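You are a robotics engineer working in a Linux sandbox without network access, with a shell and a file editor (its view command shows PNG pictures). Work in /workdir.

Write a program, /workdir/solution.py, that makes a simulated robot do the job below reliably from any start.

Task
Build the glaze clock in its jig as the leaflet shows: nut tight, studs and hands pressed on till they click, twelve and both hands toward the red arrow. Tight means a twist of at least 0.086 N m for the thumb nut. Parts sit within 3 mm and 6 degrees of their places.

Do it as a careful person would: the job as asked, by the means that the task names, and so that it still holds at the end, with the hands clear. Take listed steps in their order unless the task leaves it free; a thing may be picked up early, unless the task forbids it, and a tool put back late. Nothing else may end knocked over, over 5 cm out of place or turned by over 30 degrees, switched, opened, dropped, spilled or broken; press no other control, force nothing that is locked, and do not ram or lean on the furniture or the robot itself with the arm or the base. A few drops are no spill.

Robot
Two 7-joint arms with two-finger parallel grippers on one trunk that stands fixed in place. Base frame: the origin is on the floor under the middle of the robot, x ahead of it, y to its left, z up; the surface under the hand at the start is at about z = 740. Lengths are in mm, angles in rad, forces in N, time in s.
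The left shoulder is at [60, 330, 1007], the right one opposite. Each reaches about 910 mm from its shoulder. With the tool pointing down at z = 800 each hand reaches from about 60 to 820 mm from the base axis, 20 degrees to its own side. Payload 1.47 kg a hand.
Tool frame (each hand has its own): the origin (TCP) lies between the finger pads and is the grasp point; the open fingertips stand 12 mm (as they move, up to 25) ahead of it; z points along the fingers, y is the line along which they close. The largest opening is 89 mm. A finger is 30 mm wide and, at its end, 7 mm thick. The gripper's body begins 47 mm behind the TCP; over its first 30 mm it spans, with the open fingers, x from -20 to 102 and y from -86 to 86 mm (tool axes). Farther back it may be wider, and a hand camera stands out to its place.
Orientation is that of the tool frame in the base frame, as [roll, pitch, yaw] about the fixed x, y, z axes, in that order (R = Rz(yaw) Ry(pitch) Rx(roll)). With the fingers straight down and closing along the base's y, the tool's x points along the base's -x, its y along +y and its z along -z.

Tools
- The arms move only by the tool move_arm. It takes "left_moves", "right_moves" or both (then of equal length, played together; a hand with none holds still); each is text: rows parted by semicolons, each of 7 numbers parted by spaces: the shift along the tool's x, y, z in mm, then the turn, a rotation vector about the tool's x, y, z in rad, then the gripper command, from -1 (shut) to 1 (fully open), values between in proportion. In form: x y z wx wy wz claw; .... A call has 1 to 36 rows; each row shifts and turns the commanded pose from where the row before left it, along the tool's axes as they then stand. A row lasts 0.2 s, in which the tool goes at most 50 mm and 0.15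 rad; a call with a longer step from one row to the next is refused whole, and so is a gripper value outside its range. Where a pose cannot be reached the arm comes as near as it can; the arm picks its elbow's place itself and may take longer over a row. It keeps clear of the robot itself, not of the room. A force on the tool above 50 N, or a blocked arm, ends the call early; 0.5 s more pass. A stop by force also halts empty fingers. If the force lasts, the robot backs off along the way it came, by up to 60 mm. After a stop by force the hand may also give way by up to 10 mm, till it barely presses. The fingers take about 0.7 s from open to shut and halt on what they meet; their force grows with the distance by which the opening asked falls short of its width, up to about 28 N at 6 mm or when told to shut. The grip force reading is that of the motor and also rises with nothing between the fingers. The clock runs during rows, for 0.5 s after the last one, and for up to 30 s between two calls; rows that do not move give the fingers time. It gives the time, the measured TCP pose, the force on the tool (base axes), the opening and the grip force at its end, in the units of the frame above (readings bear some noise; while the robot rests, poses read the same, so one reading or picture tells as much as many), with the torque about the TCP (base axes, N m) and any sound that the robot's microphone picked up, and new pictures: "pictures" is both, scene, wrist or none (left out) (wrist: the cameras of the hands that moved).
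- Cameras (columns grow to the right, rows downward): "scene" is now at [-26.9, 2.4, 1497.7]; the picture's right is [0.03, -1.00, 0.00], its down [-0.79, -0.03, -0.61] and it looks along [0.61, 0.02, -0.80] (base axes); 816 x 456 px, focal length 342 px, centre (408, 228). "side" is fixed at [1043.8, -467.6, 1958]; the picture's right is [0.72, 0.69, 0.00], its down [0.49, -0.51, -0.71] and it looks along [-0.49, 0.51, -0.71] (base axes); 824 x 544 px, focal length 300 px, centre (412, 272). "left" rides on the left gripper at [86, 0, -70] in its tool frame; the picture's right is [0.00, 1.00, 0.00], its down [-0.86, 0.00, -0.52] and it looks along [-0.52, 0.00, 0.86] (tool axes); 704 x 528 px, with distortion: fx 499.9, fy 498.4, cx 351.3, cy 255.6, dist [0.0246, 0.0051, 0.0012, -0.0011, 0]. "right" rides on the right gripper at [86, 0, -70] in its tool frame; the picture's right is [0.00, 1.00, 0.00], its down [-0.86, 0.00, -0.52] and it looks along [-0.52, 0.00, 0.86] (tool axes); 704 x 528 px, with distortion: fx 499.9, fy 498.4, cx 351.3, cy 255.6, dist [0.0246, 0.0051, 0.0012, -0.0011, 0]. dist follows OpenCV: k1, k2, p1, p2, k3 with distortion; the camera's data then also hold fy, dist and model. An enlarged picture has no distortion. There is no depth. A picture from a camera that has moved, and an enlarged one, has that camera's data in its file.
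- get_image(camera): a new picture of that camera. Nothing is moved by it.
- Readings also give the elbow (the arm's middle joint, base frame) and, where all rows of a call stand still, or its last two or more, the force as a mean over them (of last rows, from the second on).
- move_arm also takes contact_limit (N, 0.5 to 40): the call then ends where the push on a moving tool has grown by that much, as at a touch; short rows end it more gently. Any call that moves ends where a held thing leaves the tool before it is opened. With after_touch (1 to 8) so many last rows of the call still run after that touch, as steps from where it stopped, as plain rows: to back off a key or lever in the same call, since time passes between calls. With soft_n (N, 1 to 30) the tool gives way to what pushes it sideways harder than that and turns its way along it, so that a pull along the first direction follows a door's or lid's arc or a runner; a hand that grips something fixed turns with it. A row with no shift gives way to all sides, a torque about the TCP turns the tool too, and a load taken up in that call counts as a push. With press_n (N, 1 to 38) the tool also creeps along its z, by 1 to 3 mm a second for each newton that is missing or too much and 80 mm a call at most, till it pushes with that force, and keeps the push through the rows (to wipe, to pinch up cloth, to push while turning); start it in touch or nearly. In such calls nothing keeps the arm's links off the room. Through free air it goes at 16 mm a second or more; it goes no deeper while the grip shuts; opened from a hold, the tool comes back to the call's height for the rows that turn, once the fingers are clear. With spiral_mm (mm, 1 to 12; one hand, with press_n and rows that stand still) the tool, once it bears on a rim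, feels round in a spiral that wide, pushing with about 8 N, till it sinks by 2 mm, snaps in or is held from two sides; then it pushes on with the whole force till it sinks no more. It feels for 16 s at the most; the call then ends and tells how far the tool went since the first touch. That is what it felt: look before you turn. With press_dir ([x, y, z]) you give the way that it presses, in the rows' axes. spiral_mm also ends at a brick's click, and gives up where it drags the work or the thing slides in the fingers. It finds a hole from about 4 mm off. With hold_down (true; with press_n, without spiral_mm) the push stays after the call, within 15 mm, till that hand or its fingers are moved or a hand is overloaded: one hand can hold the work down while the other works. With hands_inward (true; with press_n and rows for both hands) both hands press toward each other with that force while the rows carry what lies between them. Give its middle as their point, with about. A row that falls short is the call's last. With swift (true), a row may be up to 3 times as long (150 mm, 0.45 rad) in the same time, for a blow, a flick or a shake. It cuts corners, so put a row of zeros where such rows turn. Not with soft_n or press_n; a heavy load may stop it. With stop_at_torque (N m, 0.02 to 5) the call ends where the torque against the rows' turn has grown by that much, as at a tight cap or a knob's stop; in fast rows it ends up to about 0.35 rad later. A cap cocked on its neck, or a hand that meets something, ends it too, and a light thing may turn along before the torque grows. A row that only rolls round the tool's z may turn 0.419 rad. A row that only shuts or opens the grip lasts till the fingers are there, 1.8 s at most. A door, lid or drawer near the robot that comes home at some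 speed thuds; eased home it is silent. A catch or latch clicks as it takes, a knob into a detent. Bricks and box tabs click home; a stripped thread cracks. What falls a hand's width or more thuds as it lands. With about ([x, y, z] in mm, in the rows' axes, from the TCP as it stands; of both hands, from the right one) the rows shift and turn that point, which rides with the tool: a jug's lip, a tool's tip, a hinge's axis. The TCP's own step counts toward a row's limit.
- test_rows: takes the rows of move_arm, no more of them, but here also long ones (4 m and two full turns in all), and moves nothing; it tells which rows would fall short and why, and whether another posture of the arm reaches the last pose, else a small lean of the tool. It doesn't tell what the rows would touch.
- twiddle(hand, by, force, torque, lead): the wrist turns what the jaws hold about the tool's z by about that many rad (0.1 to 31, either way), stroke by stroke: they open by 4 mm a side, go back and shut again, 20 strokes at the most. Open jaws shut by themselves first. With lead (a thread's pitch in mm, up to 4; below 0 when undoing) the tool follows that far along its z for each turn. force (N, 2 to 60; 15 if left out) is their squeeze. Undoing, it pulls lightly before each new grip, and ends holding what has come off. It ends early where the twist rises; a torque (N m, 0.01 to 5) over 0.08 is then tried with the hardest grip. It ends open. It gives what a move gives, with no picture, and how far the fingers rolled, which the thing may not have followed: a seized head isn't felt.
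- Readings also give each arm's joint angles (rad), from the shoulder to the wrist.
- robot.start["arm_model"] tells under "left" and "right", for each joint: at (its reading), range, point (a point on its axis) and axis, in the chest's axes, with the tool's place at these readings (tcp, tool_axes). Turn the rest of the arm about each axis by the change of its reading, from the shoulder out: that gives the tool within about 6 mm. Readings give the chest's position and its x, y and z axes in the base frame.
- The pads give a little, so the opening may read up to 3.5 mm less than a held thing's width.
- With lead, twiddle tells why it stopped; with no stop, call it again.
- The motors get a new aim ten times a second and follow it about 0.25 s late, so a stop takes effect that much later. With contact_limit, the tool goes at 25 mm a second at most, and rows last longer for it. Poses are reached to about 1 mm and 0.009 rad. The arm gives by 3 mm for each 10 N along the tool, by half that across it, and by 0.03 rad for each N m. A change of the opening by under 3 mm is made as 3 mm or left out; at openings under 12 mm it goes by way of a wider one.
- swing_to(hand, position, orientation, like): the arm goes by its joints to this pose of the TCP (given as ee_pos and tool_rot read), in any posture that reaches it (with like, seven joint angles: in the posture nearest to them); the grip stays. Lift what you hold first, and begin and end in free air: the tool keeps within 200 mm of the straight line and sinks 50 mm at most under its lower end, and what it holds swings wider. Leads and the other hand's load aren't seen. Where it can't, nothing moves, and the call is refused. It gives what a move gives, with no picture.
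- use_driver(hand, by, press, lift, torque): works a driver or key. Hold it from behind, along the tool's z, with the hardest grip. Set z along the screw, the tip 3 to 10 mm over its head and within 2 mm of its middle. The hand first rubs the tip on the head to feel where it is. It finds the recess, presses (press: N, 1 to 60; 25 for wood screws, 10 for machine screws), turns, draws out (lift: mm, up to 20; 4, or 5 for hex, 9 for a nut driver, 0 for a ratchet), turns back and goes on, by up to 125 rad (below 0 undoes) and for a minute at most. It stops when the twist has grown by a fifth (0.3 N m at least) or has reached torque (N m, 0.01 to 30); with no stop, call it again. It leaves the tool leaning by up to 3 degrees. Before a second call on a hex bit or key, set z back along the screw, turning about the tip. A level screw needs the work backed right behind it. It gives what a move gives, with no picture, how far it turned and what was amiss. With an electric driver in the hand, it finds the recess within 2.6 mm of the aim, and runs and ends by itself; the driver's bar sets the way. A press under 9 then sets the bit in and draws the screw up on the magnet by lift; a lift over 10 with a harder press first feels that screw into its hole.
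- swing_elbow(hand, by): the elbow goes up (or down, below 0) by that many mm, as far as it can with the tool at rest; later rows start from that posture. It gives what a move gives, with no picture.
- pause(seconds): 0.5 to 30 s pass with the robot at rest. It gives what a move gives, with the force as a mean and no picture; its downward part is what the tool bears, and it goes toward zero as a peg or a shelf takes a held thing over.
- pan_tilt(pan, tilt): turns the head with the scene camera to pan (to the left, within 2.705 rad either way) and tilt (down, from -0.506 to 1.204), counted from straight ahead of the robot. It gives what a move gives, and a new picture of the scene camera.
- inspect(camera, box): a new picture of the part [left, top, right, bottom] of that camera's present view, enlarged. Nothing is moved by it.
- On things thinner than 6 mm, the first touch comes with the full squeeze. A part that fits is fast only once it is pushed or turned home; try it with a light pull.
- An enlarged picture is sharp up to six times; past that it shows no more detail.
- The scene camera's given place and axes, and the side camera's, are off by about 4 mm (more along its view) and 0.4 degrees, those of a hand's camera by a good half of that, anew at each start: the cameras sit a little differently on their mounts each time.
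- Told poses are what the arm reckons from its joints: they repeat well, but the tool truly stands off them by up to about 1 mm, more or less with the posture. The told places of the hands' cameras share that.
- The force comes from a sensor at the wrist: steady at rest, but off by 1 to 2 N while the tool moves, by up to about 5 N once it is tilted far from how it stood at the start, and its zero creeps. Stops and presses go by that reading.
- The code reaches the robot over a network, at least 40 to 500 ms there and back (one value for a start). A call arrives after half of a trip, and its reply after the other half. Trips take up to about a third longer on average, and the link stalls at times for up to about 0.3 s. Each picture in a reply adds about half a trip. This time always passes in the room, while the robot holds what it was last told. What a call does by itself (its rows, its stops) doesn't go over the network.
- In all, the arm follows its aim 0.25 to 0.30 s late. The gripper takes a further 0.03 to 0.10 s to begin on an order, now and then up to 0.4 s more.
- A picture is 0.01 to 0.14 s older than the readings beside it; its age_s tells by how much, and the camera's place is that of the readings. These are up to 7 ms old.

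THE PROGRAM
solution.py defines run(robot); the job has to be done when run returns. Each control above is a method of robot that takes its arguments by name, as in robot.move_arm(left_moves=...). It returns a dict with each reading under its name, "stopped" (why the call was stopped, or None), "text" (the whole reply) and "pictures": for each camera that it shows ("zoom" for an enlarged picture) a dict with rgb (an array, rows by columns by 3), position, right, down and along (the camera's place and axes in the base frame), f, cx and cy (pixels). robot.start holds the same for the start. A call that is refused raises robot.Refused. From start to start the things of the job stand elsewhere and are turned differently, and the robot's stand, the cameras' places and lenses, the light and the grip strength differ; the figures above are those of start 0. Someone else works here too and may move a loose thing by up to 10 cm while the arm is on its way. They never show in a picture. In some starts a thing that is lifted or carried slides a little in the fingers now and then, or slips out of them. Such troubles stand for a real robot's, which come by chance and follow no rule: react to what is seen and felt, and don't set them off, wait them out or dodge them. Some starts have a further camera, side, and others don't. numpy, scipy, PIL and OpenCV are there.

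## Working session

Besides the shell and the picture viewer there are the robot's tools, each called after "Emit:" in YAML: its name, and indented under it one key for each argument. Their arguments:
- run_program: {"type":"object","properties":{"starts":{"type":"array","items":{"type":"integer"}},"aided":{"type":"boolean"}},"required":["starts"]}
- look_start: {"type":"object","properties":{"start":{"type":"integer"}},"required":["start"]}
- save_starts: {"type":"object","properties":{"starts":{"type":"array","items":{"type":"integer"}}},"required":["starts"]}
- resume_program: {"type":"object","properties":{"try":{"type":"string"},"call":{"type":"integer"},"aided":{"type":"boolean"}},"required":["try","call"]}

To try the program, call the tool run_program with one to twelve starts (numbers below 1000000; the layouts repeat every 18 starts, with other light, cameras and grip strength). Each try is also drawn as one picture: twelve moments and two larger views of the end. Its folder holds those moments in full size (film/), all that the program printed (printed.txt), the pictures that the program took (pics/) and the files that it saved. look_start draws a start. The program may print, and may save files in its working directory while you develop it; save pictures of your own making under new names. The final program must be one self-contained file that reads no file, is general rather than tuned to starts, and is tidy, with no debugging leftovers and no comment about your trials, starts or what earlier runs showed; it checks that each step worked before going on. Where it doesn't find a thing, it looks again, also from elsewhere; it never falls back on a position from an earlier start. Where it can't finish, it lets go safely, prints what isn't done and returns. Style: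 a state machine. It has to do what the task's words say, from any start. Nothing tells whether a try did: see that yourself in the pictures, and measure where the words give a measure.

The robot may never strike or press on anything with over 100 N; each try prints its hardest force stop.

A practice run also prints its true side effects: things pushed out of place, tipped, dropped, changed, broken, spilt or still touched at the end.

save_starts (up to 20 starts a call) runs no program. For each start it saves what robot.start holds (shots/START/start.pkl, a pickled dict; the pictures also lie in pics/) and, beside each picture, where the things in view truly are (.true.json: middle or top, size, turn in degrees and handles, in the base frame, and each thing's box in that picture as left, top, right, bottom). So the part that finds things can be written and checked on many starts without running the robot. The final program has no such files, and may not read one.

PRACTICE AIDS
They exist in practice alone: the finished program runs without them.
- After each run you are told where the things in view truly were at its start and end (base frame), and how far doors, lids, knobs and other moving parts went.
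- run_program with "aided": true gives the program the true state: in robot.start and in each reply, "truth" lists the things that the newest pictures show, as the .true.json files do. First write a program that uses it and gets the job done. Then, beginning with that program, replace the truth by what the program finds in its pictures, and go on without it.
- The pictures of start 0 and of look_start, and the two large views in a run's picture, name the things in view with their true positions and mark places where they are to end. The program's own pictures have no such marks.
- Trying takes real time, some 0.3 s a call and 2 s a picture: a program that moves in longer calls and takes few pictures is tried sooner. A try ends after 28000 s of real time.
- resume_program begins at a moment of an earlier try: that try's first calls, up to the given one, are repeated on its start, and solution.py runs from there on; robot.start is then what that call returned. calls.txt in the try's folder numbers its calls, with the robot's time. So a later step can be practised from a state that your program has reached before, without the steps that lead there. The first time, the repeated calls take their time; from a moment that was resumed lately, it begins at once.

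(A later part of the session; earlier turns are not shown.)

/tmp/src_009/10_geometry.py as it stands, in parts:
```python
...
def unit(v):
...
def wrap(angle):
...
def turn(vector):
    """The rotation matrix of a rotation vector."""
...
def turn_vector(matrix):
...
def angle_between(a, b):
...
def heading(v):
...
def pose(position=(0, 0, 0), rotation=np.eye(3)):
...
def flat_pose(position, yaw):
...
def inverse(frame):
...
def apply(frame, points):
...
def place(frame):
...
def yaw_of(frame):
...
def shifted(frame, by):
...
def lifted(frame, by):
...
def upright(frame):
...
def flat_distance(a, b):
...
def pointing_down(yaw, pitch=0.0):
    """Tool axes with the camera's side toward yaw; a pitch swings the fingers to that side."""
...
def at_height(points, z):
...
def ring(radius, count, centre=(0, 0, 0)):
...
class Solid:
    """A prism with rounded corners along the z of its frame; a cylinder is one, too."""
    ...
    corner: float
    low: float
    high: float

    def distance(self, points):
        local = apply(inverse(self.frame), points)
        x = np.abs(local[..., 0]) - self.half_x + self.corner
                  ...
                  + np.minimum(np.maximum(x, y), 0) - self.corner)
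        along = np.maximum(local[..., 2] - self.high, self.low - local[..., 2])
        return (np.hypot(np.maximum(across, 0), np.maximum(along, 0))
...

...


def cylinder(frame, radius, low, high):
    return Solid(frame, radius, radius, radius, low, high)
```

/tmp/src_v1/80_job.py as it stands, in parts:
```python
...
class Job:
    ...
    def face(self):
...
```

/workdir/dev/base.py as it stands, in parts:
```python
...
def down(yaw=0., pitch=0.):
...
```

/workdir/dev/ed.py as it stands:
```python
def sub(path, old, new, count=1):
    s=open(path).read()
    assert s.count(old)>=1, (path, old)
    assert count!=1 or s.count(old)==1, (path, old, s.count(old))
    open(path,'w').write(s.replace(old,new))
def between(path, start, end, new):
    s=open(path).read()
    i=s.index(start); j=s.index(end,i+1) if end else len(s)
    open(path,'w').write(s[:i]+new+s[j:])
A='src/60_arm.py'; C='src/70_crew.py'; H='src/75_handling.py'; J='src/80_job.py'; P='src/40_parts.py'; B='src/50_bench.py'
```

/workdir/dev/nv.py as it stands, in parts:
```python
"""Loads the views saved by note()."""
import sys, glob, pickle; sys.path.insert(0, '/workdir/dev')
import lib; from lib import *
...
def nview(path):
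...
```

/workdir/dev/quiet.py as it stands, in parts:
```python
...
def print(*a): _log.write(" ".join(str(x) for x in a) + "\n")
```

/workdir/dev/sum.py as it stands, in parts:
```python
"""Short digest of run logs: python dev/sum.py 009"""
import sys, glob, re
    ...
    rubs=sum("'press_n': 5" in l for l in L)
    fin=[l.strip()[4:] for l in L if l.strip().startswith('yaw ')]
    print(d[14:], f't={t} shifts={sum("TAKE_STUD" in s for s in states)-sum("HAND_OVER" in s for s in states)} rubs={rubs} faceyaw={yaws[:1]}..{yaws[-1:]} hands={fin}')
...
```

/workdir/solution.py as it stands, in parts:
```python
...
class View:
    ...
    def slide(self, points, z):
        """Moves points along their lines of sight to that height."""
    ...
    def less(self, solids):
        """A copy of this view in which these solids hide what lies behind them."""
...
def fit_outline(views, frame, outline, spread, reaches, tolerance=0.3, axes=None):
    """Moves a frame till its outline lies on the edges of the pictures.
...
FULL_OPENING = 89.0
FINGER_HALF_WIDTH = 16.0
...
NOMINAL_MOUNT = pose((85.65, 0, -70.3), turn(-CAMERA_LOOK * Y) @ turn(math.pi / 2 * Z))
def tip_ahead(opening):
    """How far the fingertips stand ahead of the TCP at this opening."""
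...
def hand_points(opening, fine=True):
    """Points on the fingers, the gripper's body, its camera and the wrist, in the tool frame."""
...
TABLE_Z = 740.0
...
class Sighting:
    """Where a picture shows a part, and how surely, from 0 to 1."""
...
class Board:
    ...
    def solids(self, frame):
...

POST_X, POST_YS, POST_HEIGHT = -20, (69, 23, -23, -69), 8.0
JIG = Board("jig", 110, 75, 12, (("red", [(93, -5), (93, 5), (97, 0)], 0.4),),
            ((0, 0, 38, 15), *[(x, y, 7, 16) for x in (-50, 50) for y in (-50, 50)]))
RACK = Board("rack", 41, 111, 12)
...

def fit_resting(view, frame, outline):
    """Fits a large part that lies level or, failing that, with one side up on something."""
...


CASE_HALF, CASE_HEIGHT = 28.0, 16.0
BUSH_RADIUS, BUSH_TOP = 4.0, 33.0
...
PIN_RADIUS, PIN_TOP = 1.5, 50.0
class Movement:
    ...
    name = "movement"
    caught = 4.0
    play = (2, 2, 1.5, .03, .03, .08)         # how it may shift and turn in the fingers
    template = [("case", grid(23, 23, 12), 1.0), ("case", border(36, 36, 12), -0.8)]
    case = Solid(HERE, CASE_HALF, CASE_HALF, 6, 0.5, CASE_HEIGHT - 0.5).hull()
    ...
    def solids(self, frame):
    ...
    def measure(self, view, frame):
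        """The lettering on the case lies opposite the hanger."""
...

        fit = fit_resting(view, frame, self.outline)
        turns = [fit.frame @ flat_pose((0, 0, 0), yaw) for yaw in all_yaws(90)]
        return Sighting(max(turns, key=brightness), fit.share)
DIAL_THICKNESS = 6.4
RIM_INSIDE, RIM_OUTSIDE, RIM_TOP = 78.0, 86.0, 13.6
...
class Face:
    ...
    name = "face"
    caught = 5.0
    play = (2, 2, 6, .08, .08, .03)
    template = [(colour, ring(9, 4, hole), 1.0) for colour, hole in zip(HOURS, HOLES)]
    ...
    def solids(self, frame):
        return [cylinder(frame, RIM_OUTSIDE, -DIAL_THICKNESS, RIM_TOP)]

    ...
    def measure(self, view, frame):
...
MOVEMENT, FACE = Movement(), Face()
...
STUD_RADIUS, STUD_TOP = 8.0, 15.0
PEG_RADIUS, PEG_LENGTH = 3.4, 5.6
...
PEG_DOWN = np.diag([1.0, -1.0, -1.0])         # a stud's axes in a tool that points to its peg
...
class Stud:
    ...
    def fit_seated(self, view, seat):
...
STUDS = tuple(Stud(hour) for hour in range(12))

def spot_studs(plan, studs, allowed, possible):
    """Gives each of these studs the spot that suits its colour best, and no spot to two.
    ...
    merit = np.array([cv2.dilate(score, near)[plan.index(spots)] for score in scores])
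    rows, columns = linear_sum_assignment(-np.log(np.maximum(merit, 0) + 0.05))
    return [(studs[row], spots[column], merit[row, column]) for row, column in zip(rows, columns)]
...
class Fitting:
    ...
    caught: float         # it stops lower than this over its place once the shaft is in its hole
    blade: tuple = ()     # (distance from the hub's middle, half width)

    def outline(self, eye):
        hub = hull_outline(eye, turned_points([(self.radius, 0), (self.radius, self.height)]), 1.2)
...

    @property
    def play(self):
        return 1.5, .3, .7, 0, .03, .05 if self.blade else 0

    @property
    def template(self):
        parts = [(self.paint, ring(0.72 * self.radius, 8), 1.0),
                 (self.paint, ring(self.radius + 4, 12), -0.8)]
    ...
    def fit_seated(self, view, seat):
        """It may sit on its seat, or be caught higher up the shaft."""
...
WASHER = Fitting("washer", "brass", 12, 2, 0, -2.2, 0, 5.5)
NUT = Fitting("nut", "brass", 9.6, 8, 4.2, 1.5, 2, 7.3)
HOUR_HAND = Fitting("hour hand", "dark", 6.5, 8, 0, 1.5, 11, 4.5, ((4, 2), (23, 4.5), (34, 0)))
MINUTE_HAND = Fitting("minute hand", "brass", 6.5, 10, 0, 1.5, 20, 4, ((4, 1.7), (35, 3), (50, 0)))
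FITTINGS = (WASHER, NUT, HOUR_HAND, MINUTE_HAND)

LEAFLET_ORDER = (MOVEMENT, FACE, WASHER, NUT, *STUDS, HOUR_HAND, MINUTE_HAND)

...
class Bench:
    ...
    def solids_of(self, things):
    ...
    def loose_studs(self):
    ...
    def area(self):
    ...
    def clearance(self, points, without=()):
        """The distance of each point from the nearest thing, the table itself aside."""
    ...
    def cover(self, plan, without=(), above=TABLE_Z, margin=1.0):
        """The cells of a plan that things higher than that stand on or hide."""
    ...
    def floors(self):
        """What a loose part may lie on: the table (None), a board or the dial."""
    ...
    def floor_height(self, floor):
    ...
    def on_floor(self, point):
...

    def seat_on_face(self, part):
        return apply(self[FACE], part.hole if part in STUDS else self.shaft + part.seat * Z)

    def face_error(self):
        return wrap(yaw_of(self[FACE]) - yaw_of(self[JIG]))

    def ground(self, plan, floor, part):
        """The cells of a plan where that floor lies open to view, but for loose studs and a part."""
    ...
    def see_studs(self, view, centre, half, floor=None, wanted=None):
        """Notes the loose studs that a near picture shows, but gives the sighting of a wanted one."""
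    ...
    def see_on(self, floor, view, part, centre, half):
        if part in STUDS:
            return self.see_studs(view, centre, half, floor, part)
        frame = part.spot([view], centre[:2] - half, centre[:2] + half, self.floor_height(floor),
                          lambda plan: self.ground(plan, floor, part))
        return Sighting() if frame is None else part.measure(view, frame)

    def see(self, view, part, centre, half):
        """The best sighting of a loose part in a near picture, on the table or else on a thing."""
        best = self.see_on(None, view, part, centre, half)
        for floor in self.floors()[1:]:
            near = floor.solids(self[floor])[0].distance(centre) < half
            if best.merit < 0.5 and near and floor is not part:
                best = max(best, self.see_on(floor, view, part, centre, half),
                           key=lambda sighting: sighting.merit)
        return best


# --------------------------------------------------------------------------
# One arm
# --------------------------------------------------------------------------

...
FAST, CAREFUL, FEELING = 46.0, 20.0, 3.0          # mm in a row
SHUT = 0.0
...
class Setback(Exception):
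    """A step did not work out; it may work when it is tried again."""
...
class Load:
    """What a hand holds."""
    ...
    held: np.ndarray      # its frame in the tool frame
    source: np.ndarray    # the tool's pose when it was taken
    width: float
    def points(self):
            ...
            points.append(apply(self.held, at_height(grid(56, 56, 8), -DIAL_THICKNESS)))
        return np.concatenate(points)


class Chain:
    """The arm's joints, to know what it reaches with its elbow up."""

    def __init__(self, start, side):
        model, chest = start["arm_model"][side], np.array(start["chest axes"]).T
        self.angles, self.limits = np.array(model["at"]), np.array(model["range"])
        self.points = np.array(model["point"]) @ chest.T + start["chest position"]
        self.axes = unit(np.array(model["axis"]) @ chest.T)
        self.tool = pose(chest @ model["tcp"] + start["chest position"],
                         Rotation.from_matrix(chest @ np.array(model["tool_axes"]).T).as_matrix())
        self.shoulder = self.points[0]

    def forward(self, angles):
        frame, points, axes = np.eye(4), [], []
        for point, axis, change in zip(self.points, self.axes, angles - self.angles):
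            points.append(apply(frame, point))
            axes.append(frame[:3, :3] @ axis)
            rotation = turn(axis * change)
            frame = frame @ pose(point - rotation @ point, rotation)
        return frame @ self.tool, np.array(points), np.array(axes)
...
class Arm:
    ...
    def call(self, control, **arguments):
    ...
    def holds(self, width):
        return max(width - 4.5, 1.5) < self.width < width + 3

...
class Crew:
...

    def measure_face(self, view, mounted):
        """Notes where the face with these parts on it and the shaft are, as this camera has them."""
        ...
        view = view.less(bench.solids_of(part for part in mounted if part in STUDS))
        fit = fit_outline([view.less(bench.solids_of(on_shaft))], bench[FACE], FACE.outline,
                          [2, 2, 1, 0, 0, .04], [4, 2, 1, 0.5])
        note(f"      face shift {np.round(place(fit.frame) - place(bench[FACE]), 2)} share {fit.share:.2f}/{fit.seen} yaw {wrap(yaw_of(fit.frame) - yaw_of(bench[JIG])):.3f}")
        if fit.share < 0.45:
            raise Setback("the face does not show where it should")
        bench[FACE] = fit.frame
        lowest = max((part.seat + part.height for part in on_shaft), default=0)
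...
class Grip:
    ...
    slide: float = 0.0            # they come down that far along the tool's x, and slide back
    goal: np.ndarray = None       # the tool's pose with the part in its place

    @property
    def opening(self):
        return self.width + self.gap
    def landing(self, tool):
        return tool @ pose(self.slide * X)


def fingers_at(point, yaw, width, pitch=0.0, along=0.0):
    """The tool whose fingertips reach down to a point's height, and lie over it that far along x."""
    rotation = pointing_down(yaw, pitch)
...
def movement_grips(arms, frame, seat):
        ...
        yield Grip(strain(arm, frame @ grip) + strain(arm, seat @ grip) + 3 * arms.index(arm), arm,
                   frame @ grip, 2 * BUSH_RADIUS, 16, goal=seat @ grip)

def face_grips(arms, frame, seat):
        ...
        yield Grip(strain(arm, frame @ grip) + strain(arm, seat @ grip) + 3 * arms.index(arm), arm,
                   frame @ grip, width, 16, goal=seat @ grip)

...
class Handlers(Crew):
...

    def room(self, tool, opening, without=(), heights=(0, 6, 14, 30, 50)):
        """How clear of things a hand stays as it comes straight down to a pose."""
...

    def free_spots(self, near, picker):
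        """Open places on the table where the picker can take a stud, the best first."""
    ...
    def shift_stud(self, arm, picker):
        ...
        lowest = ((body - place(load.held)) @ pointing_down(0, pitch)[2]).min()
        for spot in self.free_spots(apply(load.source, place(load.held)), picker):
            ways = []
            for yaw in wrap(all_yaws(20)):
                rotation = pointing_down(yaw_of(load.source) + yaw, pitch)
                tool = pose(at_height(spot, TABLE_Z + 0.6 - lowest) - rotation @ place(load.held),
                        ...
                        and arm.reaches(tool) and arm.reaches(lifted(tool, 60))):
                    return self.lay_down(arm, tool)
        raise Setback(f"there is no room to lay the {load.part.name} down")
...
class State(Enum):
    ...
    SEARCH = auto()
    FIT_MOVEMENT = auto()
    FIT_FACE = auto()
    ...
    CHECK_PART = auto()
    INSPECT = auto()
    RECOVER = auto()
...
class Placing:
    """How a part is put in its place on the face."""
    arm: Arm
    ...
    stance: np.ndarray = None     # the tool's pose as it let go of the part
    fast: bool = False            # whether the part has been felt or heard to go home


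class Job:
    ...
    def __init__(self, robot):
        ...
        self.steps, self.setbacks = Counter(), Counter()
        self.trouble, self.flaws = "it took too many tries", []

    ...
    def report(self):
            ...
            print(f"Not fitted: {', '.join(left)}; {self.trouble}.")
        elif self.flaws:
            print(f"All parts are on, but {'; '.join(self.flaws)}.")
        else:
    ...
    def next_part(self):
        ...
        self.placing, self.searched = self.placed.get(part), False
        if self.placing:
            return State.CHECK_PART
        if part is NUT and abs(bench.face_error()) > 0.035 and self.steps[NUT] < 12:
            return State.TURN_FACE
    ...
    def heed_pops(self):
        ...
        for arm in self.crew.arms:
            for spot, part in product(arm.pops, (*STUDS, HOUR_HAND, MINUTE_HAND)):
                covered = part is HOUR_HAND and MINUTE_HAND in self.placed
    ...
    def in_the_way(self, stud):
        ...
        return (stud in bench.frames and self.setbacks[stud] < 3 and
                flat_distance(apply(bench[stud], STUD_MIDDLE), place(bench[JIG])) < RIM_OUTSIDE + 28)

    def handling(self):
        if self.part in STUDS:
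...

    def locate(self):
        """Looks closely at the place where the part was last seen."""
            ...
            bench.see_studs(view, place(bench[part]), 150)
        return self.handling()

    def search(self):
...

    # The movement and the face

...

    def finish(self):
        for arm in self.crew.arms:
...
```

```bash
cd /workdir && python - <<'E'
import sys; sys.path.insert(0,'dev')
from ed import *
G='src/10_geometry.py'
sub(G,'''    low: float
    high: float

    def distance''','''    low: float
    high: float
    bore: float = -math.inf

    def distance''')
sub(G,'''        along = np.maximum(local[..., 2] - self.high''','''        across = np.maximum(across, self.bore - np.hypot(local[..., 0], local[..., 1]))
        along = np.maximum(local[..., 2] - self.high''')
sub(G,'''def cylinder(frame, radius, low, high):
    return Solid(frame, radius, radius, radius, low, high)''','''def cylinder(frame, radius, low, high, bore=-math.inf):
    return Solid(frame, radius, radius, radius, low, high, bore)''')
between(P,'def fit_resting','CASE_HALF, CASE_HEIGHT','''def fit_resting(view, frame, outline, top):
    """Fits a large part that lies level or, failing that, high up or askew on other things.

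    top is the point of it that is known to lie in the right line of sight.
    """
    level = fit_outline([view], frame, outline, [4, 4, .5, 0, 0, .1], [5, 3, 2, 1, 0.5])
    if level.share > 0.65:
        return level
    spread, seen = [4, 4, 8, .12, .12, .1], apply(frame, top)
    fits = []
    for up, lean in product((0, 13, 26, 39), (np.zeros(3), *ring(0.2, 6), *ring(0.42, 10))):
        rotation = turn(lean) @ frame[:3, :3]
        guess = pose(view.slide(seen, seen[2] + up) - rotation @ top, rotation)
        fits.append(fit_outline([view], guess, outline, spread, [6, 4, 2.5, 1.5], 0.8))
    askew = max((fit_outline([view], fit.frame, outline, spread, [2, 1, 0.5])
                 for fit in sorted(fits, key=lambda fit: -fit.share)[:5]), key=lambda fit: fit.share)
    return askew if askew.share > level.share + 0.12 else level


''')
sub(P,'''        fit = fit_resting(view, frame, self.outline)
        turns''','''        fit = fit_resting(view, frame, self.outline, CASE_HEIGHT * Z)
        turns''')
sub(P,'''        fit = fit_resting(view, frame, self.outline)
        return''','''        fit = fit_resting(view, frame, self.outline, np.zeros(3))
        return''')
sub(P,'''        return [cylinder(frame, RIM_OUTSIDE, -DIAL_THICKNESS, RIM_TOP)]''','''        return [cylinder(frame, RIM_OUTSIDE, -DIAL_THICKNESS, 0),
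                cylinder(frame, RIM_OUTSIDE, 0, RIM_TOP, RIM_INSIDE)]''')
sub(P,'-np.log(np.maximum(merit, 0) + 0.05)','-np.log(np.maximum(merit, 0.25))')
sub(P,'''FITTINGS = (WASHER, NUT, HOUR_HAND, MINUTE_HAND)

LEAFLET_ORDER = (MOVEMENT, FACE, WASHER, NUT, *STUDS, HOUR_HAND, MINUTE_HAND)''','''HANDS = (HOUR_HAND, MINUTE_HAND)
FITTINGS = (WASHER, NUT, *HANDS)

LEAFLET_ORDER = (MOVEMENT, FACE, WASHER, NUT, *STUDS, *HANDS)''')

between(B,'    def seat_on_face','    def face_error','''    def seat(self, part):
        """Where a part belongs."""
        if part is MOVEMENT:
            return place(self[JIG])
        if part is FACE:
            return place(self[MOVEMENT]) + (CASE_HEIGHT + DIAL_THICKNESS) * Z
        return apply(self[FACE], part.hole if part in STUDS else self.shaft + part.seat * Z)

    def first_touch(self, part):
        """How high over its seat a part may first meet something on its way down."""
        if part is MOVEMENT:
            return POCKET_DEPTH
        if part in STUDS:
            return PEG_LENGTH + 1
        return self[MOVEMENT][2, 3] + PIN_TOP - self.seat(part)[2] + DIAL_THICKNESS * (part is FACE)

''')
between(B,'    def ground','    def spot_studs','''    def within(self, plan, floor):
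        """The cells of a plan that lie over that floor."""
        if floor is not None:
            level = at_height(plan.points, self.floor_height(floor) - 3)
            return floor.solids(self[floor])[0].distance(level) < 0
        low, high = self.area()
        return (np.all((plan.points[..., :2] > low) & (plan.points[..., :2] < high), -1)
                & (self.leaflets.distance(at_height(plan.points, TABLE_Z)) > -18))

    def ground(self, plan, floor, part):
        """The cells of a plan where that floor lies open to view, but for loose studs and a part."""
        hidden = self.cover(plan, (part, floor, *self.loose_studs()), self.floor_height(floor))
        return self.within(plan, floor) & ~hidden

''')
between(B,'    def see(self',None,'''    def see(self, view, part, centre, half):
        """The best sighting of a loose part in a near picture, on the table or else on a thing."""
        if part in (MOVEMENT, FACE):
            frame = part.spot([view], centre[:2] - half, centre[:2] + half, TABLE_Z,
                              lambda plan: self.within(plan, None))
            return Sighting() if frame is None else part.measure(view, frame)
        best = self.see_on(None, view, part, centre, half)
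        for floor in self.floors()[1:]:
            if best.merit < 0.5 and floor.solids(self[floor])[0].distance(centre) < half:
                best = max(best, self.see_on(floor, view, part, centre, half),
                           key=lambda sighting: sighting.merit)
        return best

''')
sub(P,'''POST_X, POST_YS, POST_HEIGHT = -20, (69, 23, -23, -69), 8.0
''','''POCKET_DEPTH = 15.0
POST_X, POST_YS, POST_HEIGHT = -20, (69, 23, -23, -69), 8.0
''')
sub(P,'((0, 0, 38, 15), ','((0, 0, 38, POCKET_DEPTH), ')

sub(A,'''    source: np.ndarray    # the tool's pose when it was taken''','''    source: np.ndarray    # its frame where it was taken''')

# crew
sub(C,'''    def measure_face(self, view, mounted):''','''    def measure_jig(self, view):
        fit = fit_outline([view], self.bench[JIG], JIG.outline, [2, 2, 0, 0, 0, 0], [4, 2, 1, 0.5], 0.5)
        note(f"      jig change {np.round(place(fit.frame) - place(self.bench[JIG]), 2)} share {fit.share:.2f}/{fit.seen}")
        if fit.share > 0.6:
            self.bench[JIG] = fit.frame

    def measure_face(self, view, mounted):''')
sub(C,'''        fit = fit_outline([view.less(bench.solids_of(on_shaft))], bench[FACE], FACE.outline,
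                          [2, 2, 1, 0, 0, .04], [4, 2, 1, 0.5])
''','''        dial = view.less(bench.solids_of(on_shaft))
        for turned in (0, 0.08, -0.08, 0.16, -0.16, 0.24, -0.24):
            fit = fit_outline([dial], bench[FACE] @ flat_pose((0, 0, 0), turned), FACE.outline,
                              [2, 2, 1, 0, 0, .04], [4, 2, 1, 0.5])
            if fit.share > 0.45:
                break
        else:
            raise Setback("the face does not show where it should")
''')
sub(C,'''        if fit.share < 0.45:
            raise Setback("the face does not show where it should")
''','')

# handling
sub(H,'''    goal: np.ndarray = None       # the tool's pose with the part in its place
''','''    goal: np.ndarray = None       # the tool's pose with the part in its place
    up: tuple = (0, 0, 1)         # the side that they come from
    room: float = 0.0             # how clear of other things they stay
''')
sub(H,'''        return tool @ pose(self.slide * X)
''','''        return tool @ pose(self.slide * X)

    def over(self, tool, height):
        return shifted(tool, height * np.array(self.up))
''')
sub(H,'''2 * BUSH_RADIUS, 16, goal=seat @ grip)''','''2 * BUSH_RADIUS, 16, goal=seat @ grip, up=frame[:3, 2])''')
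sub(H,'''frame @ grip, width, 16, goal=seat @ grip)''','''frame @ grip, width, 16, goal=seat @ grip, up=frame[:3, 2])''')
between(H,'    def room(self','    def free_spots','''    def room(self, tool, opening, without=(), heights=(0, 6, 14, 30, 50), up=Z):
        """How clear of things a hand stays as it comes straight down to a pose."""
        points = apply(tool, hand_points(opening)) + np.array(heights)[:, None, None] * up
        return min(self.bench.clearance(points, without).min(),
                   points[..., 2].min() - TABLE_Z + 5)

    def best_grip(self, part, grips):
        """The best of these grips, if any: clear of things, in reach, and not one that has failed."""
        best, least = None, math.inf
        for grip in sorted(grips, key=lambda grip: grip.cost):
            if grip.cost >= least:
                break
            ends = [tool for tool in (grip.tool, grip.goal) if tool is not None]
            if not all(grip.arm.nears(tool) for tool in ends):
                continue
            grip.room = min(self.room(tool, grip.opening, (part,), up=grip.up)
                            for tool in (grip.tool, grip.landing(grip.tool)))
            if part is FACE:
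                grip.room = min(grip.room, self.room(grip.goal, grip.opening, (part,)))
            failures = sum(np.abs(tool - grip.tool)[:3].max(0) @ (1, 1, 1, 0.05) < 0.8
                           for tool in self.failed_grips)
            cost = grip.cost + 0.45 * max(5 - grip.room, 0) ** 2 + 4 * failures
            if grip.room > -5 and cost < least and all(grip.arm.reaches(lifted(tool, up))
                                                       for tool in ends for up in (0, 60)):
                best, least = grip, cost
        note(f"      grip for {part.name} " + (f"cost {best.cost:.1f} -> {least:.1f} room {best.room:.1f} {best.arm.side} slide {best.slide} width {best.width:.1f} gap {best.gap} lean {np.linalg.norm(best.arm.posture(best.tool)[0]):.2f} roll {best.arm.posture(best.tool)[1]:.2f}" if best else "none"))
        return best

    def shut_on(self, part, grip):
        """Shuts the fingers on a part, after a last look from just above it; gives the tool's pose."""
        if grip is None:
            raise Setback(f"no hand can get at the {part.name}")
        arm, known = grip.arm, self.bench[part]
        wide = grip.opening + 28
        height = 30 if self.room(grip.tool, wide, (part,), (30, 45), grip.up) > 3 else 58
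        self.travel(arm, grip.over(grip.tool, height), wide)
        view = arm.view()
        turning = 0 if part in (WASHER, NUT) else 0.06
        fit = fit_outline([view], known, part.outline, [2, 2, 0, 0, 0, turning], [3, 2, 1, 0.5],
                          axes=np.eye(3))
        note("take " + part.name, view, fit, part.outline)
        note(f"      moved by {np.round(place(fit.frame) - place(known), 2)}")
        if fit.share < 0.35:
            raise Setback(f"the {part.name} is no longer where it was")
        self.bench[part] = fit.frame
        self.failed_grips.append(grip.tool)
        tool = fit.frame @ inverse(known) @ grip.tool
        arm.grip(grip.opening)
        arm.move(grip.over(grip.landing(tool), 20), step=CAREFUL)
        if arm.feel_to(grip.landing(tool)) > 2.5:
            raise Setback(f"the fingers met something beside the {part.name}")
        if grip.slide:
            arm.feel_to(tool)
        arm.grip(SHUT)
        if not arm.holds(grip.width):
            raise Setback(f"the fingers missed the {part.name}")
        return tool

    def take(self, part, grip):
        tool, frame = self.shut_on(part, grip), self.bench.frames.pop(part)
        grip.arm.load = Load(part, inverse(tool) @ frame, frame, grip.width)

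    @staticmethod
    def check_load(arm):
        if arm.empty:
            raise Setback(f"the {arm.load.part.name} has left the fingers")

    def show_load(self, arm, seat, height):
        """Holds the load over its seat and measures how it lies in the fingers; gives the view."""
        load = arm.load
        self.travel(arm, lifted(seat, height) @ inverse(load.held))
        self.check_load(arm)
        view, tool = arm.view(), arm.tool
        fit = load.fit(view, tool)
        note("held " + load.part.name, view, fit, load.part.outline)
        note(f"      held change {np.round(place(inverse(tool) @ fit.frame) - place(load.held), 2)} {np.round(turn_vector((inverse(tool) @ fit.frame @ inverse(load.held))[:3, :3]), 3)}")
        if fit.share > 0.45:
            load.held = inverse(tool) @ fit.frame
        elif len(self.failed_grips) < 3:
            raise Setback(f"the {load.part.name} does not show as it was taken")
        return view.less(load.part.solids(tool @ load.held))

    def lower(self, arm, seat, height):
        """Feels the load down onto its seat from that height; where it catches, it is eased about."""
        part, goal = arm.load.part, seat @ inverse(arm.load.held)
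        if not arm.reaches(goal, 0) or angle_between(goal[:3, 2], -Z) > part.askew:
            raise Setback(f"the {part.name} has turned too far in the fingers")

        def left():
            self.check_load(arm)
            note(f"      seat miss {np.round(place(arm.tool) - place(goal), 2)}")
            return arm.tool[2, 3] - goal[2, 3]

        arm.move(lifted(goal, height), step=CAREFUL)
        arm.feel_to(lifted(goal, -1.5), 3)
        shifts = [np.zeros(3)] + ([] if part is FACE else [*ring(1.3, 5), *ring(2.4, 8)])
        while (before := left()) > part.caught:
            if not shifts:
                raise Setback(f"the {part.name} does not go into its place")
            arm.rub(place(goal) + shifts.pop(0))
            if part.caught < left() < before - 1.5:
                arm.feel_to(lifted(arm.aim, -1.5 - left()), 3)

    def let_go(self, arm, gap):
        """Opens the fingers, notes where the load is left, and rises clear of it."""
        load = arm.load
        self.bench[load.part], arm.load = arm.tool @ load.held, None
        arm.grip(load.width + gap)
        arm.back_off(45 * Z)

    def lay_down(self, arm, tool, height, gap):
        """Sets the load down with the tool in that pose, feeling its way from that height."""
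        self.travel(arm, lifted(tool, height))
        arm.feel_to(tool, 3)
        self.let_go(arm, gap)

''')
sub(H,'''self.free_spots(apply(load.source, place(load.held)), picker)''','''self.free_spots(place(load.source), picker)''')
sub(H,'''pointing_down(yaw_of(load.source) + yaw, pitch)''','''pointing_down(yaw_of(arm.aim) + yaw, pitch)''')
sub(H,'''return self.lay_down(arm, tool)''','''return self.lay_down(arm, tool, 22, 6)''')

sub(A,'''        return np.concatenate(points)


class Chain''','''        return np.concatenate(points)

    def fit(self, view, tool):
        """Finds it in the fingers, where it may have slid down or swung about the pads."""
        def fit_from(slid, swung, play):
            pads = pose((tip_ahead(self.width) - 6) * Z)
            guess = tool @ pads @ pose(slid * Z, turn(swung * Y)) @ inverse(pads) @ self.held
            return fit_outline([view], guess, self.part.outline, play, [4, 2, 1, 0.5],
                               axes=tool[:3, :3])

        fits = [fit_from(slid, 0, self.part.play) for slid in (0, 4, 8)]
        best = fits[0] if fits[0].share > 0.7 else max(fits, key=lambda fit: fit.share)
        if best.share > 0.6:
            return best
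        play = np.maximum(self.part.play, (3, 0, 3, 0, .08, 0))
        fits = [fit_from(slid, swung, play) for slid in range(-4, 29, 4)
                for swung in np.linspace(-0.6, 0.6, 11)]
        return max([best] + [fit for fit in fits if fit.share > 0.6 and fit.seen > 0.6 * best.seen],
                   key=lambda fit: fit.share)


class Chain''')
sub(A,'''    @property
    def twisted''','''    @property
    def empty(self):
        """Whether the fingers have shut on nothing."""
        return self.width < 1.5

    @property
    def twisted''')
sub(A,'''return max(width - 4.5, 1.5) < self.width < width + 3''','''return not self.empty and width - 4.5 < self.width < width + 3''')
sub(P,'''    caught = 4.0
    play = (2, 2, 1.5, .03, .03, .08)         # how it may shift and turn in the fingers
''','''    caught = 4.0          # it stops lower than this over its seat once it has found its way in
    askew = 0.5           # how far the tool may lean as it sets it there
    play = (2, 2, 1.5, .03, .03, .08)         # how it may shift and turn in the fingers
''')
sub(P,'''    caught = 5.0
''','''    caught, askew = 5.0, 0.6
''')
sub(P,'''    caught = 4.0
    play = (2, .3, 1, 0, .04, 0)''','''    caught, askew = 4.0, 0.13
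    play = (2, .3, 1, 0, .04, 0)''')
sub(P,'''    blade: tuple = ()     # (distance from the hub's middle, half width)
''','''    blade: tuple = ()     # (distance from the hub's middle, half width)
    askew = 0.4
''')
E
cat > /tmp/new_job_tail.py <<'E'
    # Taking the parts

    def take_large_part(self):
        crew, bench, part = self.crew, self.bench, self.part
        seat = flat_pose(bench.seat(part), yaw_of(bench[JIG]))
        grips = movement_grips if part is MOVEMENT else face_grips
        grip = crew.best_grip(part, grips([self.placer, self.picker], bench[part], seat))
        crew.take(part, grip)
        self.placing = Placing(grip.arm, seat)
        return State.SET_ON

    def take_fitting(self):
        crew, bench, part = self.crew, self.bench, self.part
        frame, seat = bench[part], flat_pose(bench.seat(part), yaw_of(bench[JIG]))
        grip = crew.best_grip(part, fitting_grips(crew.nearest_first(place(frame)), part, frame, seat,
                                                  bench.on_floor(place(frame))[2] + 0.3))
        crew.take(part, grip)
        self.placing = Placing(grip.arm, grip.goal @ grip.arm.load.held)
        return State.SET_ON

    def stud_grip(self, stud):
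        """By its peg if its turn has come and that can be done, and else by its head."""
        bench, frame = self.bench, self.bench[stud]
        floor = bench.on_floor(place(frame))[2]
        grips = list(head_grips([self.picker, self.placer], frame, floor))
        if stud is self.part and NUT in bench.fitted and abs(frame[2, 2]) < 0.15:
            grips.append(peg_grip(self.picker, frame, floor))
        return self.crew.best_grip(stud, grips)

    def take_stud(self):
        """Takes the stud by its peg, or first lays it or a stud that hems it in somewhere else."""
        crew, bench, stud = self.crew, self.bench, self.part
        grip = self.stud_grip(stud)
        neighbours = [other for other in bench.loose_studs() if other in bench.frames
                      and 0 < flat_distance(place(bench[other]), place(bench[stud])) < 45]
        for other in neighbours:
            room = grip.room if grip else -6
            if room < 0 and (aside := self.stud_grip(other)) and aside.room > room + 2:
                stud, grip = other, aside
        crew.take(stud, grip)
        if grip.slide:
            grip.arm.load.held = pose((-FINGER_HALF_WIDTH, 0, grip.arm.load.held[2, 3]),
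                                      turn(-math.pi / 2 * Y))
            return State.HAND_OVER
        crew.shift_stud(grip.arm, self.picker)
        return State.NEXT_PART

    def stud_stance(self):
        """The stud's seat, and how the placer has to hold it to keep clear of the rim."""
        bench, arm = self.bench, self.placer
        hole = bench.seat(self.part)
        outward = heading(hole - place(bench[FACE]))
        ways = []
        for yaw, along in ((outward, 5), (outward + math.pi, -5)):
            seat = flat_pose(hole, yaw)
            held = pose((along, 0, tip_ahead(2 * STUD_RADIUS) + 4.5), PEG_DOWN)
            tool = seat @ inverse(held)
            if arm.reaches(tool) and arm.reaches(lifted(tool, 50)):
                cramped = max(12 - self.crew.room(tool, 22, (FACE, *STUDS)), 0)
                ways.append((strain(arm, tool) + cramped, seat, held))
        if not ways:
            raise Setback(f"the hole for the {self.part.name} is out of reach")
        return min(ways, key=lambda way: way[0])[1:]

    def hand_over(self):
        """The picker offers the head, and the placer takes it from behind, crosswise."""
        crew, picker, placer, stud = self.crew, self.picker, self.placer, self.part
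        seat, held = self.stud_stance()
        side = placer.sign
        to_peg, picker_z = unit([0, -side, -1]), unit([0, side, -1])
        spot = place(self.bench[JIG]) + (-30, -side * 135, 70)
        offer = pose((0, 0, 0), np.c_[to_peg, np.cross(picker_z, to_peg), picker_z])
        crew.travel(picker, shifted(offer, spot - apply(offer, place(picker.load.held))))
        crew.check_load(picker)
        frame = pose(place(picker.tool @ picker.load.held),
                     np.c_[X, np.cross(-to_peg, X), -to_peg])
        tool = frame @ inverse(held)
        crew.go(placer, shifted(tool, -80 * to_peg), 44)
        placer.move(shifted(tool, -30 * to_peg), step=CAREFUL)
        view = placer.view()
        fit = fit_outline([view], frame, head_outline, [2, 2, 1, .05, .05, 0], [4, 2, 1, 0.5])
        note("offered " + stud.name, view, fit, head_outline)
        note(f"      offer change {np.round(place(inverse(frame) @ fit.frame), 2)} {np.round(turn_vector((inverse(frame) @ fit.frame)[:3, :3]), 3)}")
        crew.check_load(picker)
        if fit.share > 0.35:
            tool = fit.frame @ inverse(held)
        placer.move(tool @ pose(-15 * Z), step=CAREFUL, opening=28)
        if placer.feel_to(tool) > 3:
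            raise Setback(f"the fingers met the {stud.name} too soon")
        placer.grip(SHUT)
        if not placer.holds(2 * STUD_RADIUS):
            raise Setback(f"the {stud.name} was missed in the air")
        picker.load, placer.load = None, Load(stud, held, frame, 2 * STUD_RADIUS)
        picker.grip(16)
        placer.move(placer.aim @ pose(-25 * Z), step=CAREFUL)
        picker.move(picker.aim @ pose(-50 * Z))
        self.placing = Placing(placer, seat)
        return State.SET_ON

    # Putting a part in its place, and making it fast

    def set_on(self):
        """Holds the part over its place, measures both, and feels it down."""
        crew, bench, part, placing = self.crew, self.bench, self.part, self.placing
        arm, height = placing.arm, bench.first_touch(part)
        view = crew.show_load(arm, placing.seat, height + (30 if part is MOVEMENT else 12))
        if part is MOVEMENT:
            crew.measure_jig(view)
        elif part is not FACE:
            crew.measure_face(view, bench.fitted)
        placing.seat = pose(bench.seat(part), placing.seat[:3, :3])
        arm.clicked = False
        crew.lower(arm, placing.seat, height + 3)
        if part in (*STUDS, *HANDS):
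            return State.PRESS_HOME
        if part is NUT:
            arm.press(4)
        self.leave_on_seat(fast=part is not NUT)
        return State.TIGHTEN_NUT if part is NUT else self.checking()

    def leave_on_seat(self, fast):
        """Between studs the fingers open only just enough to come free."""
        placing = self.placed[self.part] = self.placing
        placing.stance, placing.fast = placing.arm.aim, fast
        self.crew.let_go(placing.arm, 3.2 if self.part in STUDS else 12.0)

    def turn_face(self):
        """Turns the loose face on the shaft by its rim, till its twelve points to the arrow."""
        crew, bench = self.crew, self.bench
        seat = flat_pose(place(bench[FACE]), yaw_of(bench[JIG]))
        grip = crew.best_grip(FACE, face_grips([self.placer, self.picker], bench[FACE], seat))
        tool, arm = crew.shut_on(FACE, grip), grip.arm
        arm.feel_to(pose(place(bench[FACE]), seat[:3, :3]) @ inverse(bench[FACE]) @ tool)
        arm.grip(grip.opening)
        arm.back_off(45 * Z)
        crew.measure_face(crew.look(place(seat), 200, [arm]), bench.fitted)
        return State.NEXT_PART

    def tighten_nut(self):
        """Runs the nut down, two turns at a time, till the twist tells that it is tight."""
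        crew, placing = self.crew, self.placing
        middle = place(placing.seat)
        ways = [(arm, fingers_at(middle + 3 * Z, arm.facing(middle), 2 * NUT.radius))
                for arm in (placing.arm, crew.other(placing.arm))]
        arm, tool = next((way for way in ways if way[0].reaches(way[1], 30)), ways[0])
        placing.arm, placing.stance = arm, tool
        crew.travel(arm, lifted(tool, 35), 2 * NUT.radius + 10)
        for _ in range(7):
            if arm.feel_to(pose(place(tool), arm.aim[:3, :3])) > 3:
                raise Setback("the fingers met something beside the nut")
            reply = arm.call("twiddle", hand=arm.side, by=2 * math.tau, force=15, torque=NUT_TORQUE,
                             lead=NUT_PITCH)
            arm.aim, arm.opening = arm.tool, arm.width
            if "rose to the torque" in reply["text"]:
                placing.fast = True
                arm.back_off(45 * Z)
                return State.CHECK_PART
        raise Setback("the nut does not come tight")

    def press_home(self):
        """Presses the held part in, no harder than it takes to make it click."""
        arm = self.placing.arm
        arm.press_till_click((12, 17, 22))
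        note(f"      seat miss {np.round(place(arm.tool @ arm.load.held) - place(self.placing.seat), 2)}")
        self.leave_on_seat(fast=arm.clicked)
        return State.CHECK_PART

    def push_home(self):
        """Pushes on top of a part with the fingertips; on the hour hand they straddle the pin."""
        arm, part, placing = self.placer, self.part, self.placing
        top = place(placing.seat) + (STUD_TOP if part in STUDS else part.height) * Z
        opening = 6.0 if part is HOUR_HAND else SHUT
        tool = min((fingers_at(top, yaw_of(placing.stance) + flip, opening) for flip in (0, math.pi)),
                   key=lambda tool: strain(arm, tool))
        self.crew.travel(arm, lifted(tool, 30), opening)
        arm.move(lifted(tool, 12), step=CAREFUL)
        arm.clicked = False
        arm.feel_to(lifted(tool, -2), 3)
        note(f"      top at {arm.tool[2, 3] - tool[2, 3]:.1f}")
        arm.press_till_click((20, 26, 32))
        note(f"      top at {arm.tool[2, 3] - tool[2, 3]:.1f}")
        placing.fast = arm.clicked or abs(arm.tool[2, 3] - tool[2, 3]) < 1.5
        arm.back_off(45 * Z)
        return State.CHECK_PART

    # Checking

    def checking(self):
        return {MOVEMENT: State.CHECK_MOVEMENT, FACE: State.CHECK_FACE}.get(self.part,
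                                                                            State.CHECK_PART)

    def accept(self, frame):
        self.bench[self.part] = frame
        self.bench.fitted.append(self.part)
        return State.NEXT_PART

    def reject(self):
        """From here on the part counts as a loose one again."""
        del self.placed[self.part]
        return Setback(f"the {self.part.name} does not sit in its place")

    def check_movement(self):
        crew, arm, seat = self.crew, self.placing.arm, self.placing.seat
        views = []
        for roll in (0.5, -1.0):
            crew.travel(arm, pose(place(seat) + 125 * Z,
                                  pointing_down(arm.facing(place(seat)) + arm.sign * roll)),
                        FULL_OPENING)
            views.append(arm.view())
        fit = fit_outline(views, seat, MOVEMENT.outline, [2, 2, 3, 0, 0, .05], [4, 2, 1, 0.5])
        note("seated movement", views[0], fit, MOVEMENT.outline)
        note(f"      off {np.round(place(inverse(seat) @ fit.frame), 2)} {yaw_of(inverse(seat) @ fit.frame):.3f}")
        if fit.share < 0.55 or not lies_near(fit.frame, seat, 3.8, 0.07):
            raise self.reject()
        for view in views:
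            self.bench.see_studs(view, place(seat), 150)
        return self.accept(pose(at_height(place(fit.frame), seat[2, 3]), fit.frame[:3, :3]))

    def check_face(self):
        seat = self.placing.seat
        view = self.crew.look(place(seat), 200, [self.placing.arm])
        fit = fit_outline([view], seat, FACE.outline, [2, 2, 4, .05, .05, .05], [5, 3, 2, 1, 0.5])
        note("seated face", view, fit, FACE.outline)
        if fit.share < 0.55 or not lies_near(fit.frame, seat, 3.5, 0.06):
            raise self.reject()
        return self.accept(upright(fit.frame))

    def check_part(self):
        """Looks whether the part sits on its seat, and goes on only if it is fast there."""
        crew, bench, part, placing = self.crew, self.bench, self.part, self.placing
        crew.travel(placing.arm, lifted(placing.stance, 50), 50)
        view = placing.arm.view()
        bench[part] = placing.seat
        crew.measure_face(view, [*bench.fitted, part])
        seat = placing.seat = pose(bench.seat(part), placing.seat[:3, :3])
        fit = part.fit_seated(view, seat)
        note("check " + part.name, view, fit, part.outline)
        note(f"      sits {np.round(place(fit.frame) - place(seat), 2)} {yaw_of(inverse(seat) @ fit.frame):.3f}")
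        shown, proud = fit.share > 0.45, fit.frame[2, 3] - seat[2, 3]
        if placing.fast and not (shown and proud > (2.5 if part in (WASHER, NUT) else part.caught)):
            return self.accept(pose(place(seat), fit.frame[:3, :3]) if shown else seat)
        placing.fast = False
        if shown and part is not WASHER and proud < part.caught + 1:
            return State.TIGHTEN_NUT if part is NUT else State.PUSH_HOME
        bench[part] = fit.frame if shown else seat
        raise self.reject()

    def inspect(self):
        """A last look at the whole clock."""
        crew, bench = self.crew, self.bench
        view = crew.look(place(bench[FACE]), 220, [self.placer, self.picker])
        note("final", view)
        crew.measure_face(view, bench.fitted)
        self.astray = [part.name for part in (FACE, *HANDS) if abs(bench.yaw_error(part)) > 0.1]
        note(f"      yaw {[round(bench.yaw_error(part), 3) for part in (FACE, *HANDS)]}")
        return State.FINISH

    # When a step has not worked

    def recover(self):
        """Brings the hands clear; what they still hold is tried again, or else put down."""
        crew, bench = self.crew, self.bench
        for arm in (self.placer, self.picker):
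            arm.aim = arm.tool
            if arm.load and arm.empty:
                below = bench.on_floor(place(arm.aim @ arm.load.held))
                bench[arm.load.part], arm.load = pose(below), None
            if not arm.load and arm.opening == SHUT and not arm.empty:
                arm.grip(arm.width + 8)
            if arm.aim[2, 3] < TRAVEL_HEIGHT + 60:
                handing_over = abs(arm.aim[2, 1]) > 0.6
                arm.back_off(40 * (-arm.aim[:3, 2] if handing_over else Z))
        given_up = (self.setbacks[self.part] > SETBACKS_FOR_A_PART
                    or self.steps[self.part] >= STEPS_FOR_A_PART)
        if self.placing and self.placing.arm.load and self.placing.retries and not given_up:
            self.placing.retries -= 1
            return State.SET_ON
        for arm in (self.placer, self.picker):
            if arm.load and arm.load.part in STUDS:
                crew.shift_stud(arm, self.picker)
            elif arm.load:
                crew.lay_down(arm, arm.load.source @ inverse(arm.load.held), 45, 12)
        if given_up:
            return State.FINISH
        return State.SURVEY if self.part is None else State.NEXT_PART

E
python - <<'E'
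import sys; sys.path.insert(0,'/workdir/dev')
from ed import *
between(J,'    # The movement and the face','    def finish(self)',open('/tmp/new_job_tail.py').read())
between(J,'    FIT_MOVEMENT = auto()','    INSPECT = auto()','''    TAKE_LARGE_PART = auto()
    TAKE_FITTING = auto()
    TAKE_STUD = auto()
    HAND_OVER = auto()
    SET_ON = auto()
    TURN_FACE = auto()
    TIGHTEN_NUT = auto()
    PRESS_HOME = auto()
    PUSH_HOME = auto()
    CHECK_MOVEMENT = auto()
    CHECK_FACE = auto()
    CHECK_PART = auto()
''')
sub(J,'''    """How a part is put in its place on the face."""''','''    """How a part is put in its place."""''')
sub(J,'''    fast: bool = False            # whether the part has been felt or heard to go home
''','''    fast: bool = False            # whether the part has been felt or heard to go home
    retries: int = 1              # how often it may be set on again without a new grip
''')
between(J,'    def handling(self)','    def locate','')
sub(J,'''        return self.handling()
''','''        if part in STUDS:
            return State.TAKE_STUD
        return State.TAKE_FITTING if part in FITTINGS else State.TAKE_LARGE_PART
''')
sub(J,'''        if self.placing:
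            return State.CHECK_PART
''','''        if self.placing:
            return self.checking()
''')
sub(J,'abs(bench.face_error()) > 0.035','abs(bench.yaw_error(FACE)) > 0.035')
sub(J,'(*STUDS, HOUR_HAND, MINUTE_HAND)','(*STUDS, *HANDS)')
sub(J,'RIM_OUTSIDE + 28)','RIM_OUTSIDE + 45)')
sub(J,'''self.trouble, self.flaws = "it took too many tries", []''','''self.trouble, self.astray = "it took too many tries", []''')
sub(J,'''        elif self.flaws:
            print(f"All parts are on, but {'; '.join(self.flaws)}.")''','''        elif self.astray:
            print(f"All parts are on, but not pointing to the arrow: {', '.join(self.astray)}.")''')
sub(B,'''    def face_error(self):
        return wrap(yaw_of(self[FACE]) - yaw_of(self[JIG]))''','''    def yaw_error(self, part):
        return wrap(yaw_of(self[part]) - yaw_of(self[JIG]))''')
sub('dev/sum.py',"fin=[l.strip()[4:] for l in L if l.strip().startswith('yaw ')]","fin=[l.strip()[4:] for l in L if l.strip().startswith('yaw ')]")
E
./build.sh; python dev/names.py solution.py | grep -v "unused local"; grep -n "choose\|seat_on_face\|face_error" src/*.py; python - <<'E'
import sys,time; sys.path.insert(0,'/workdir/dev')
from nv import *
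ims=[]
for p in ['n013','n025','n014','n016']:
    v,f=nview('/workdir/runs/010_start48/'+p); t=time.time()
    c=np.array([640,60.,740]); fr=FACE.spot([v],c[:2]-190,c[:2]+190,TABLE_Z,lambda plan:True)
    if fr is None: print(p,'no spot'); continue
    s=FACE.measure(v,fr); print(p,np.round(place(fr)),np.round(place(s.frame),1),np.round(s.frame[:3,2],2),round(s.merit,2),round(time.time()-t,1))
v,f=nview('/workdir/runs/010_start48/n012')
tool=v.camera@inverse(NOMINAL_MOUNT); t=time.time()
fit=Load(FACE,inverse(tool)@f,None,8).fit(v,tool); print(fit.share,fit.seen,np.round(place(fit.frame),1),np.round(turn_vector((inverse(tool)@fit.frame@inverse(f)@tool)[:3,:3]),2),time.time()-t)
E
```

```text
unused _time
n013 [582.  72. 746.] [582.4  72.1 746.4] [0. 0. 1.] 0.24 0.4
n025 [595.  68. 746.] [594.9  68.7 778.1] [-0.38  0.08  0.92] 0.93 0.4
n014 [590.  75. 746.] [590.7  76.6 752.4] [-0.26  0.05  0.96] 0.43 0.4
n016 [605.  75. 746.] [595.1  69.1 778.9] [-0.37  0.09  0.92] 0.9 0.3
0.23655913978494625 93 [665.7  51.  812.4] [-0.07  0.    0.  ] 0.3487999439239502
```

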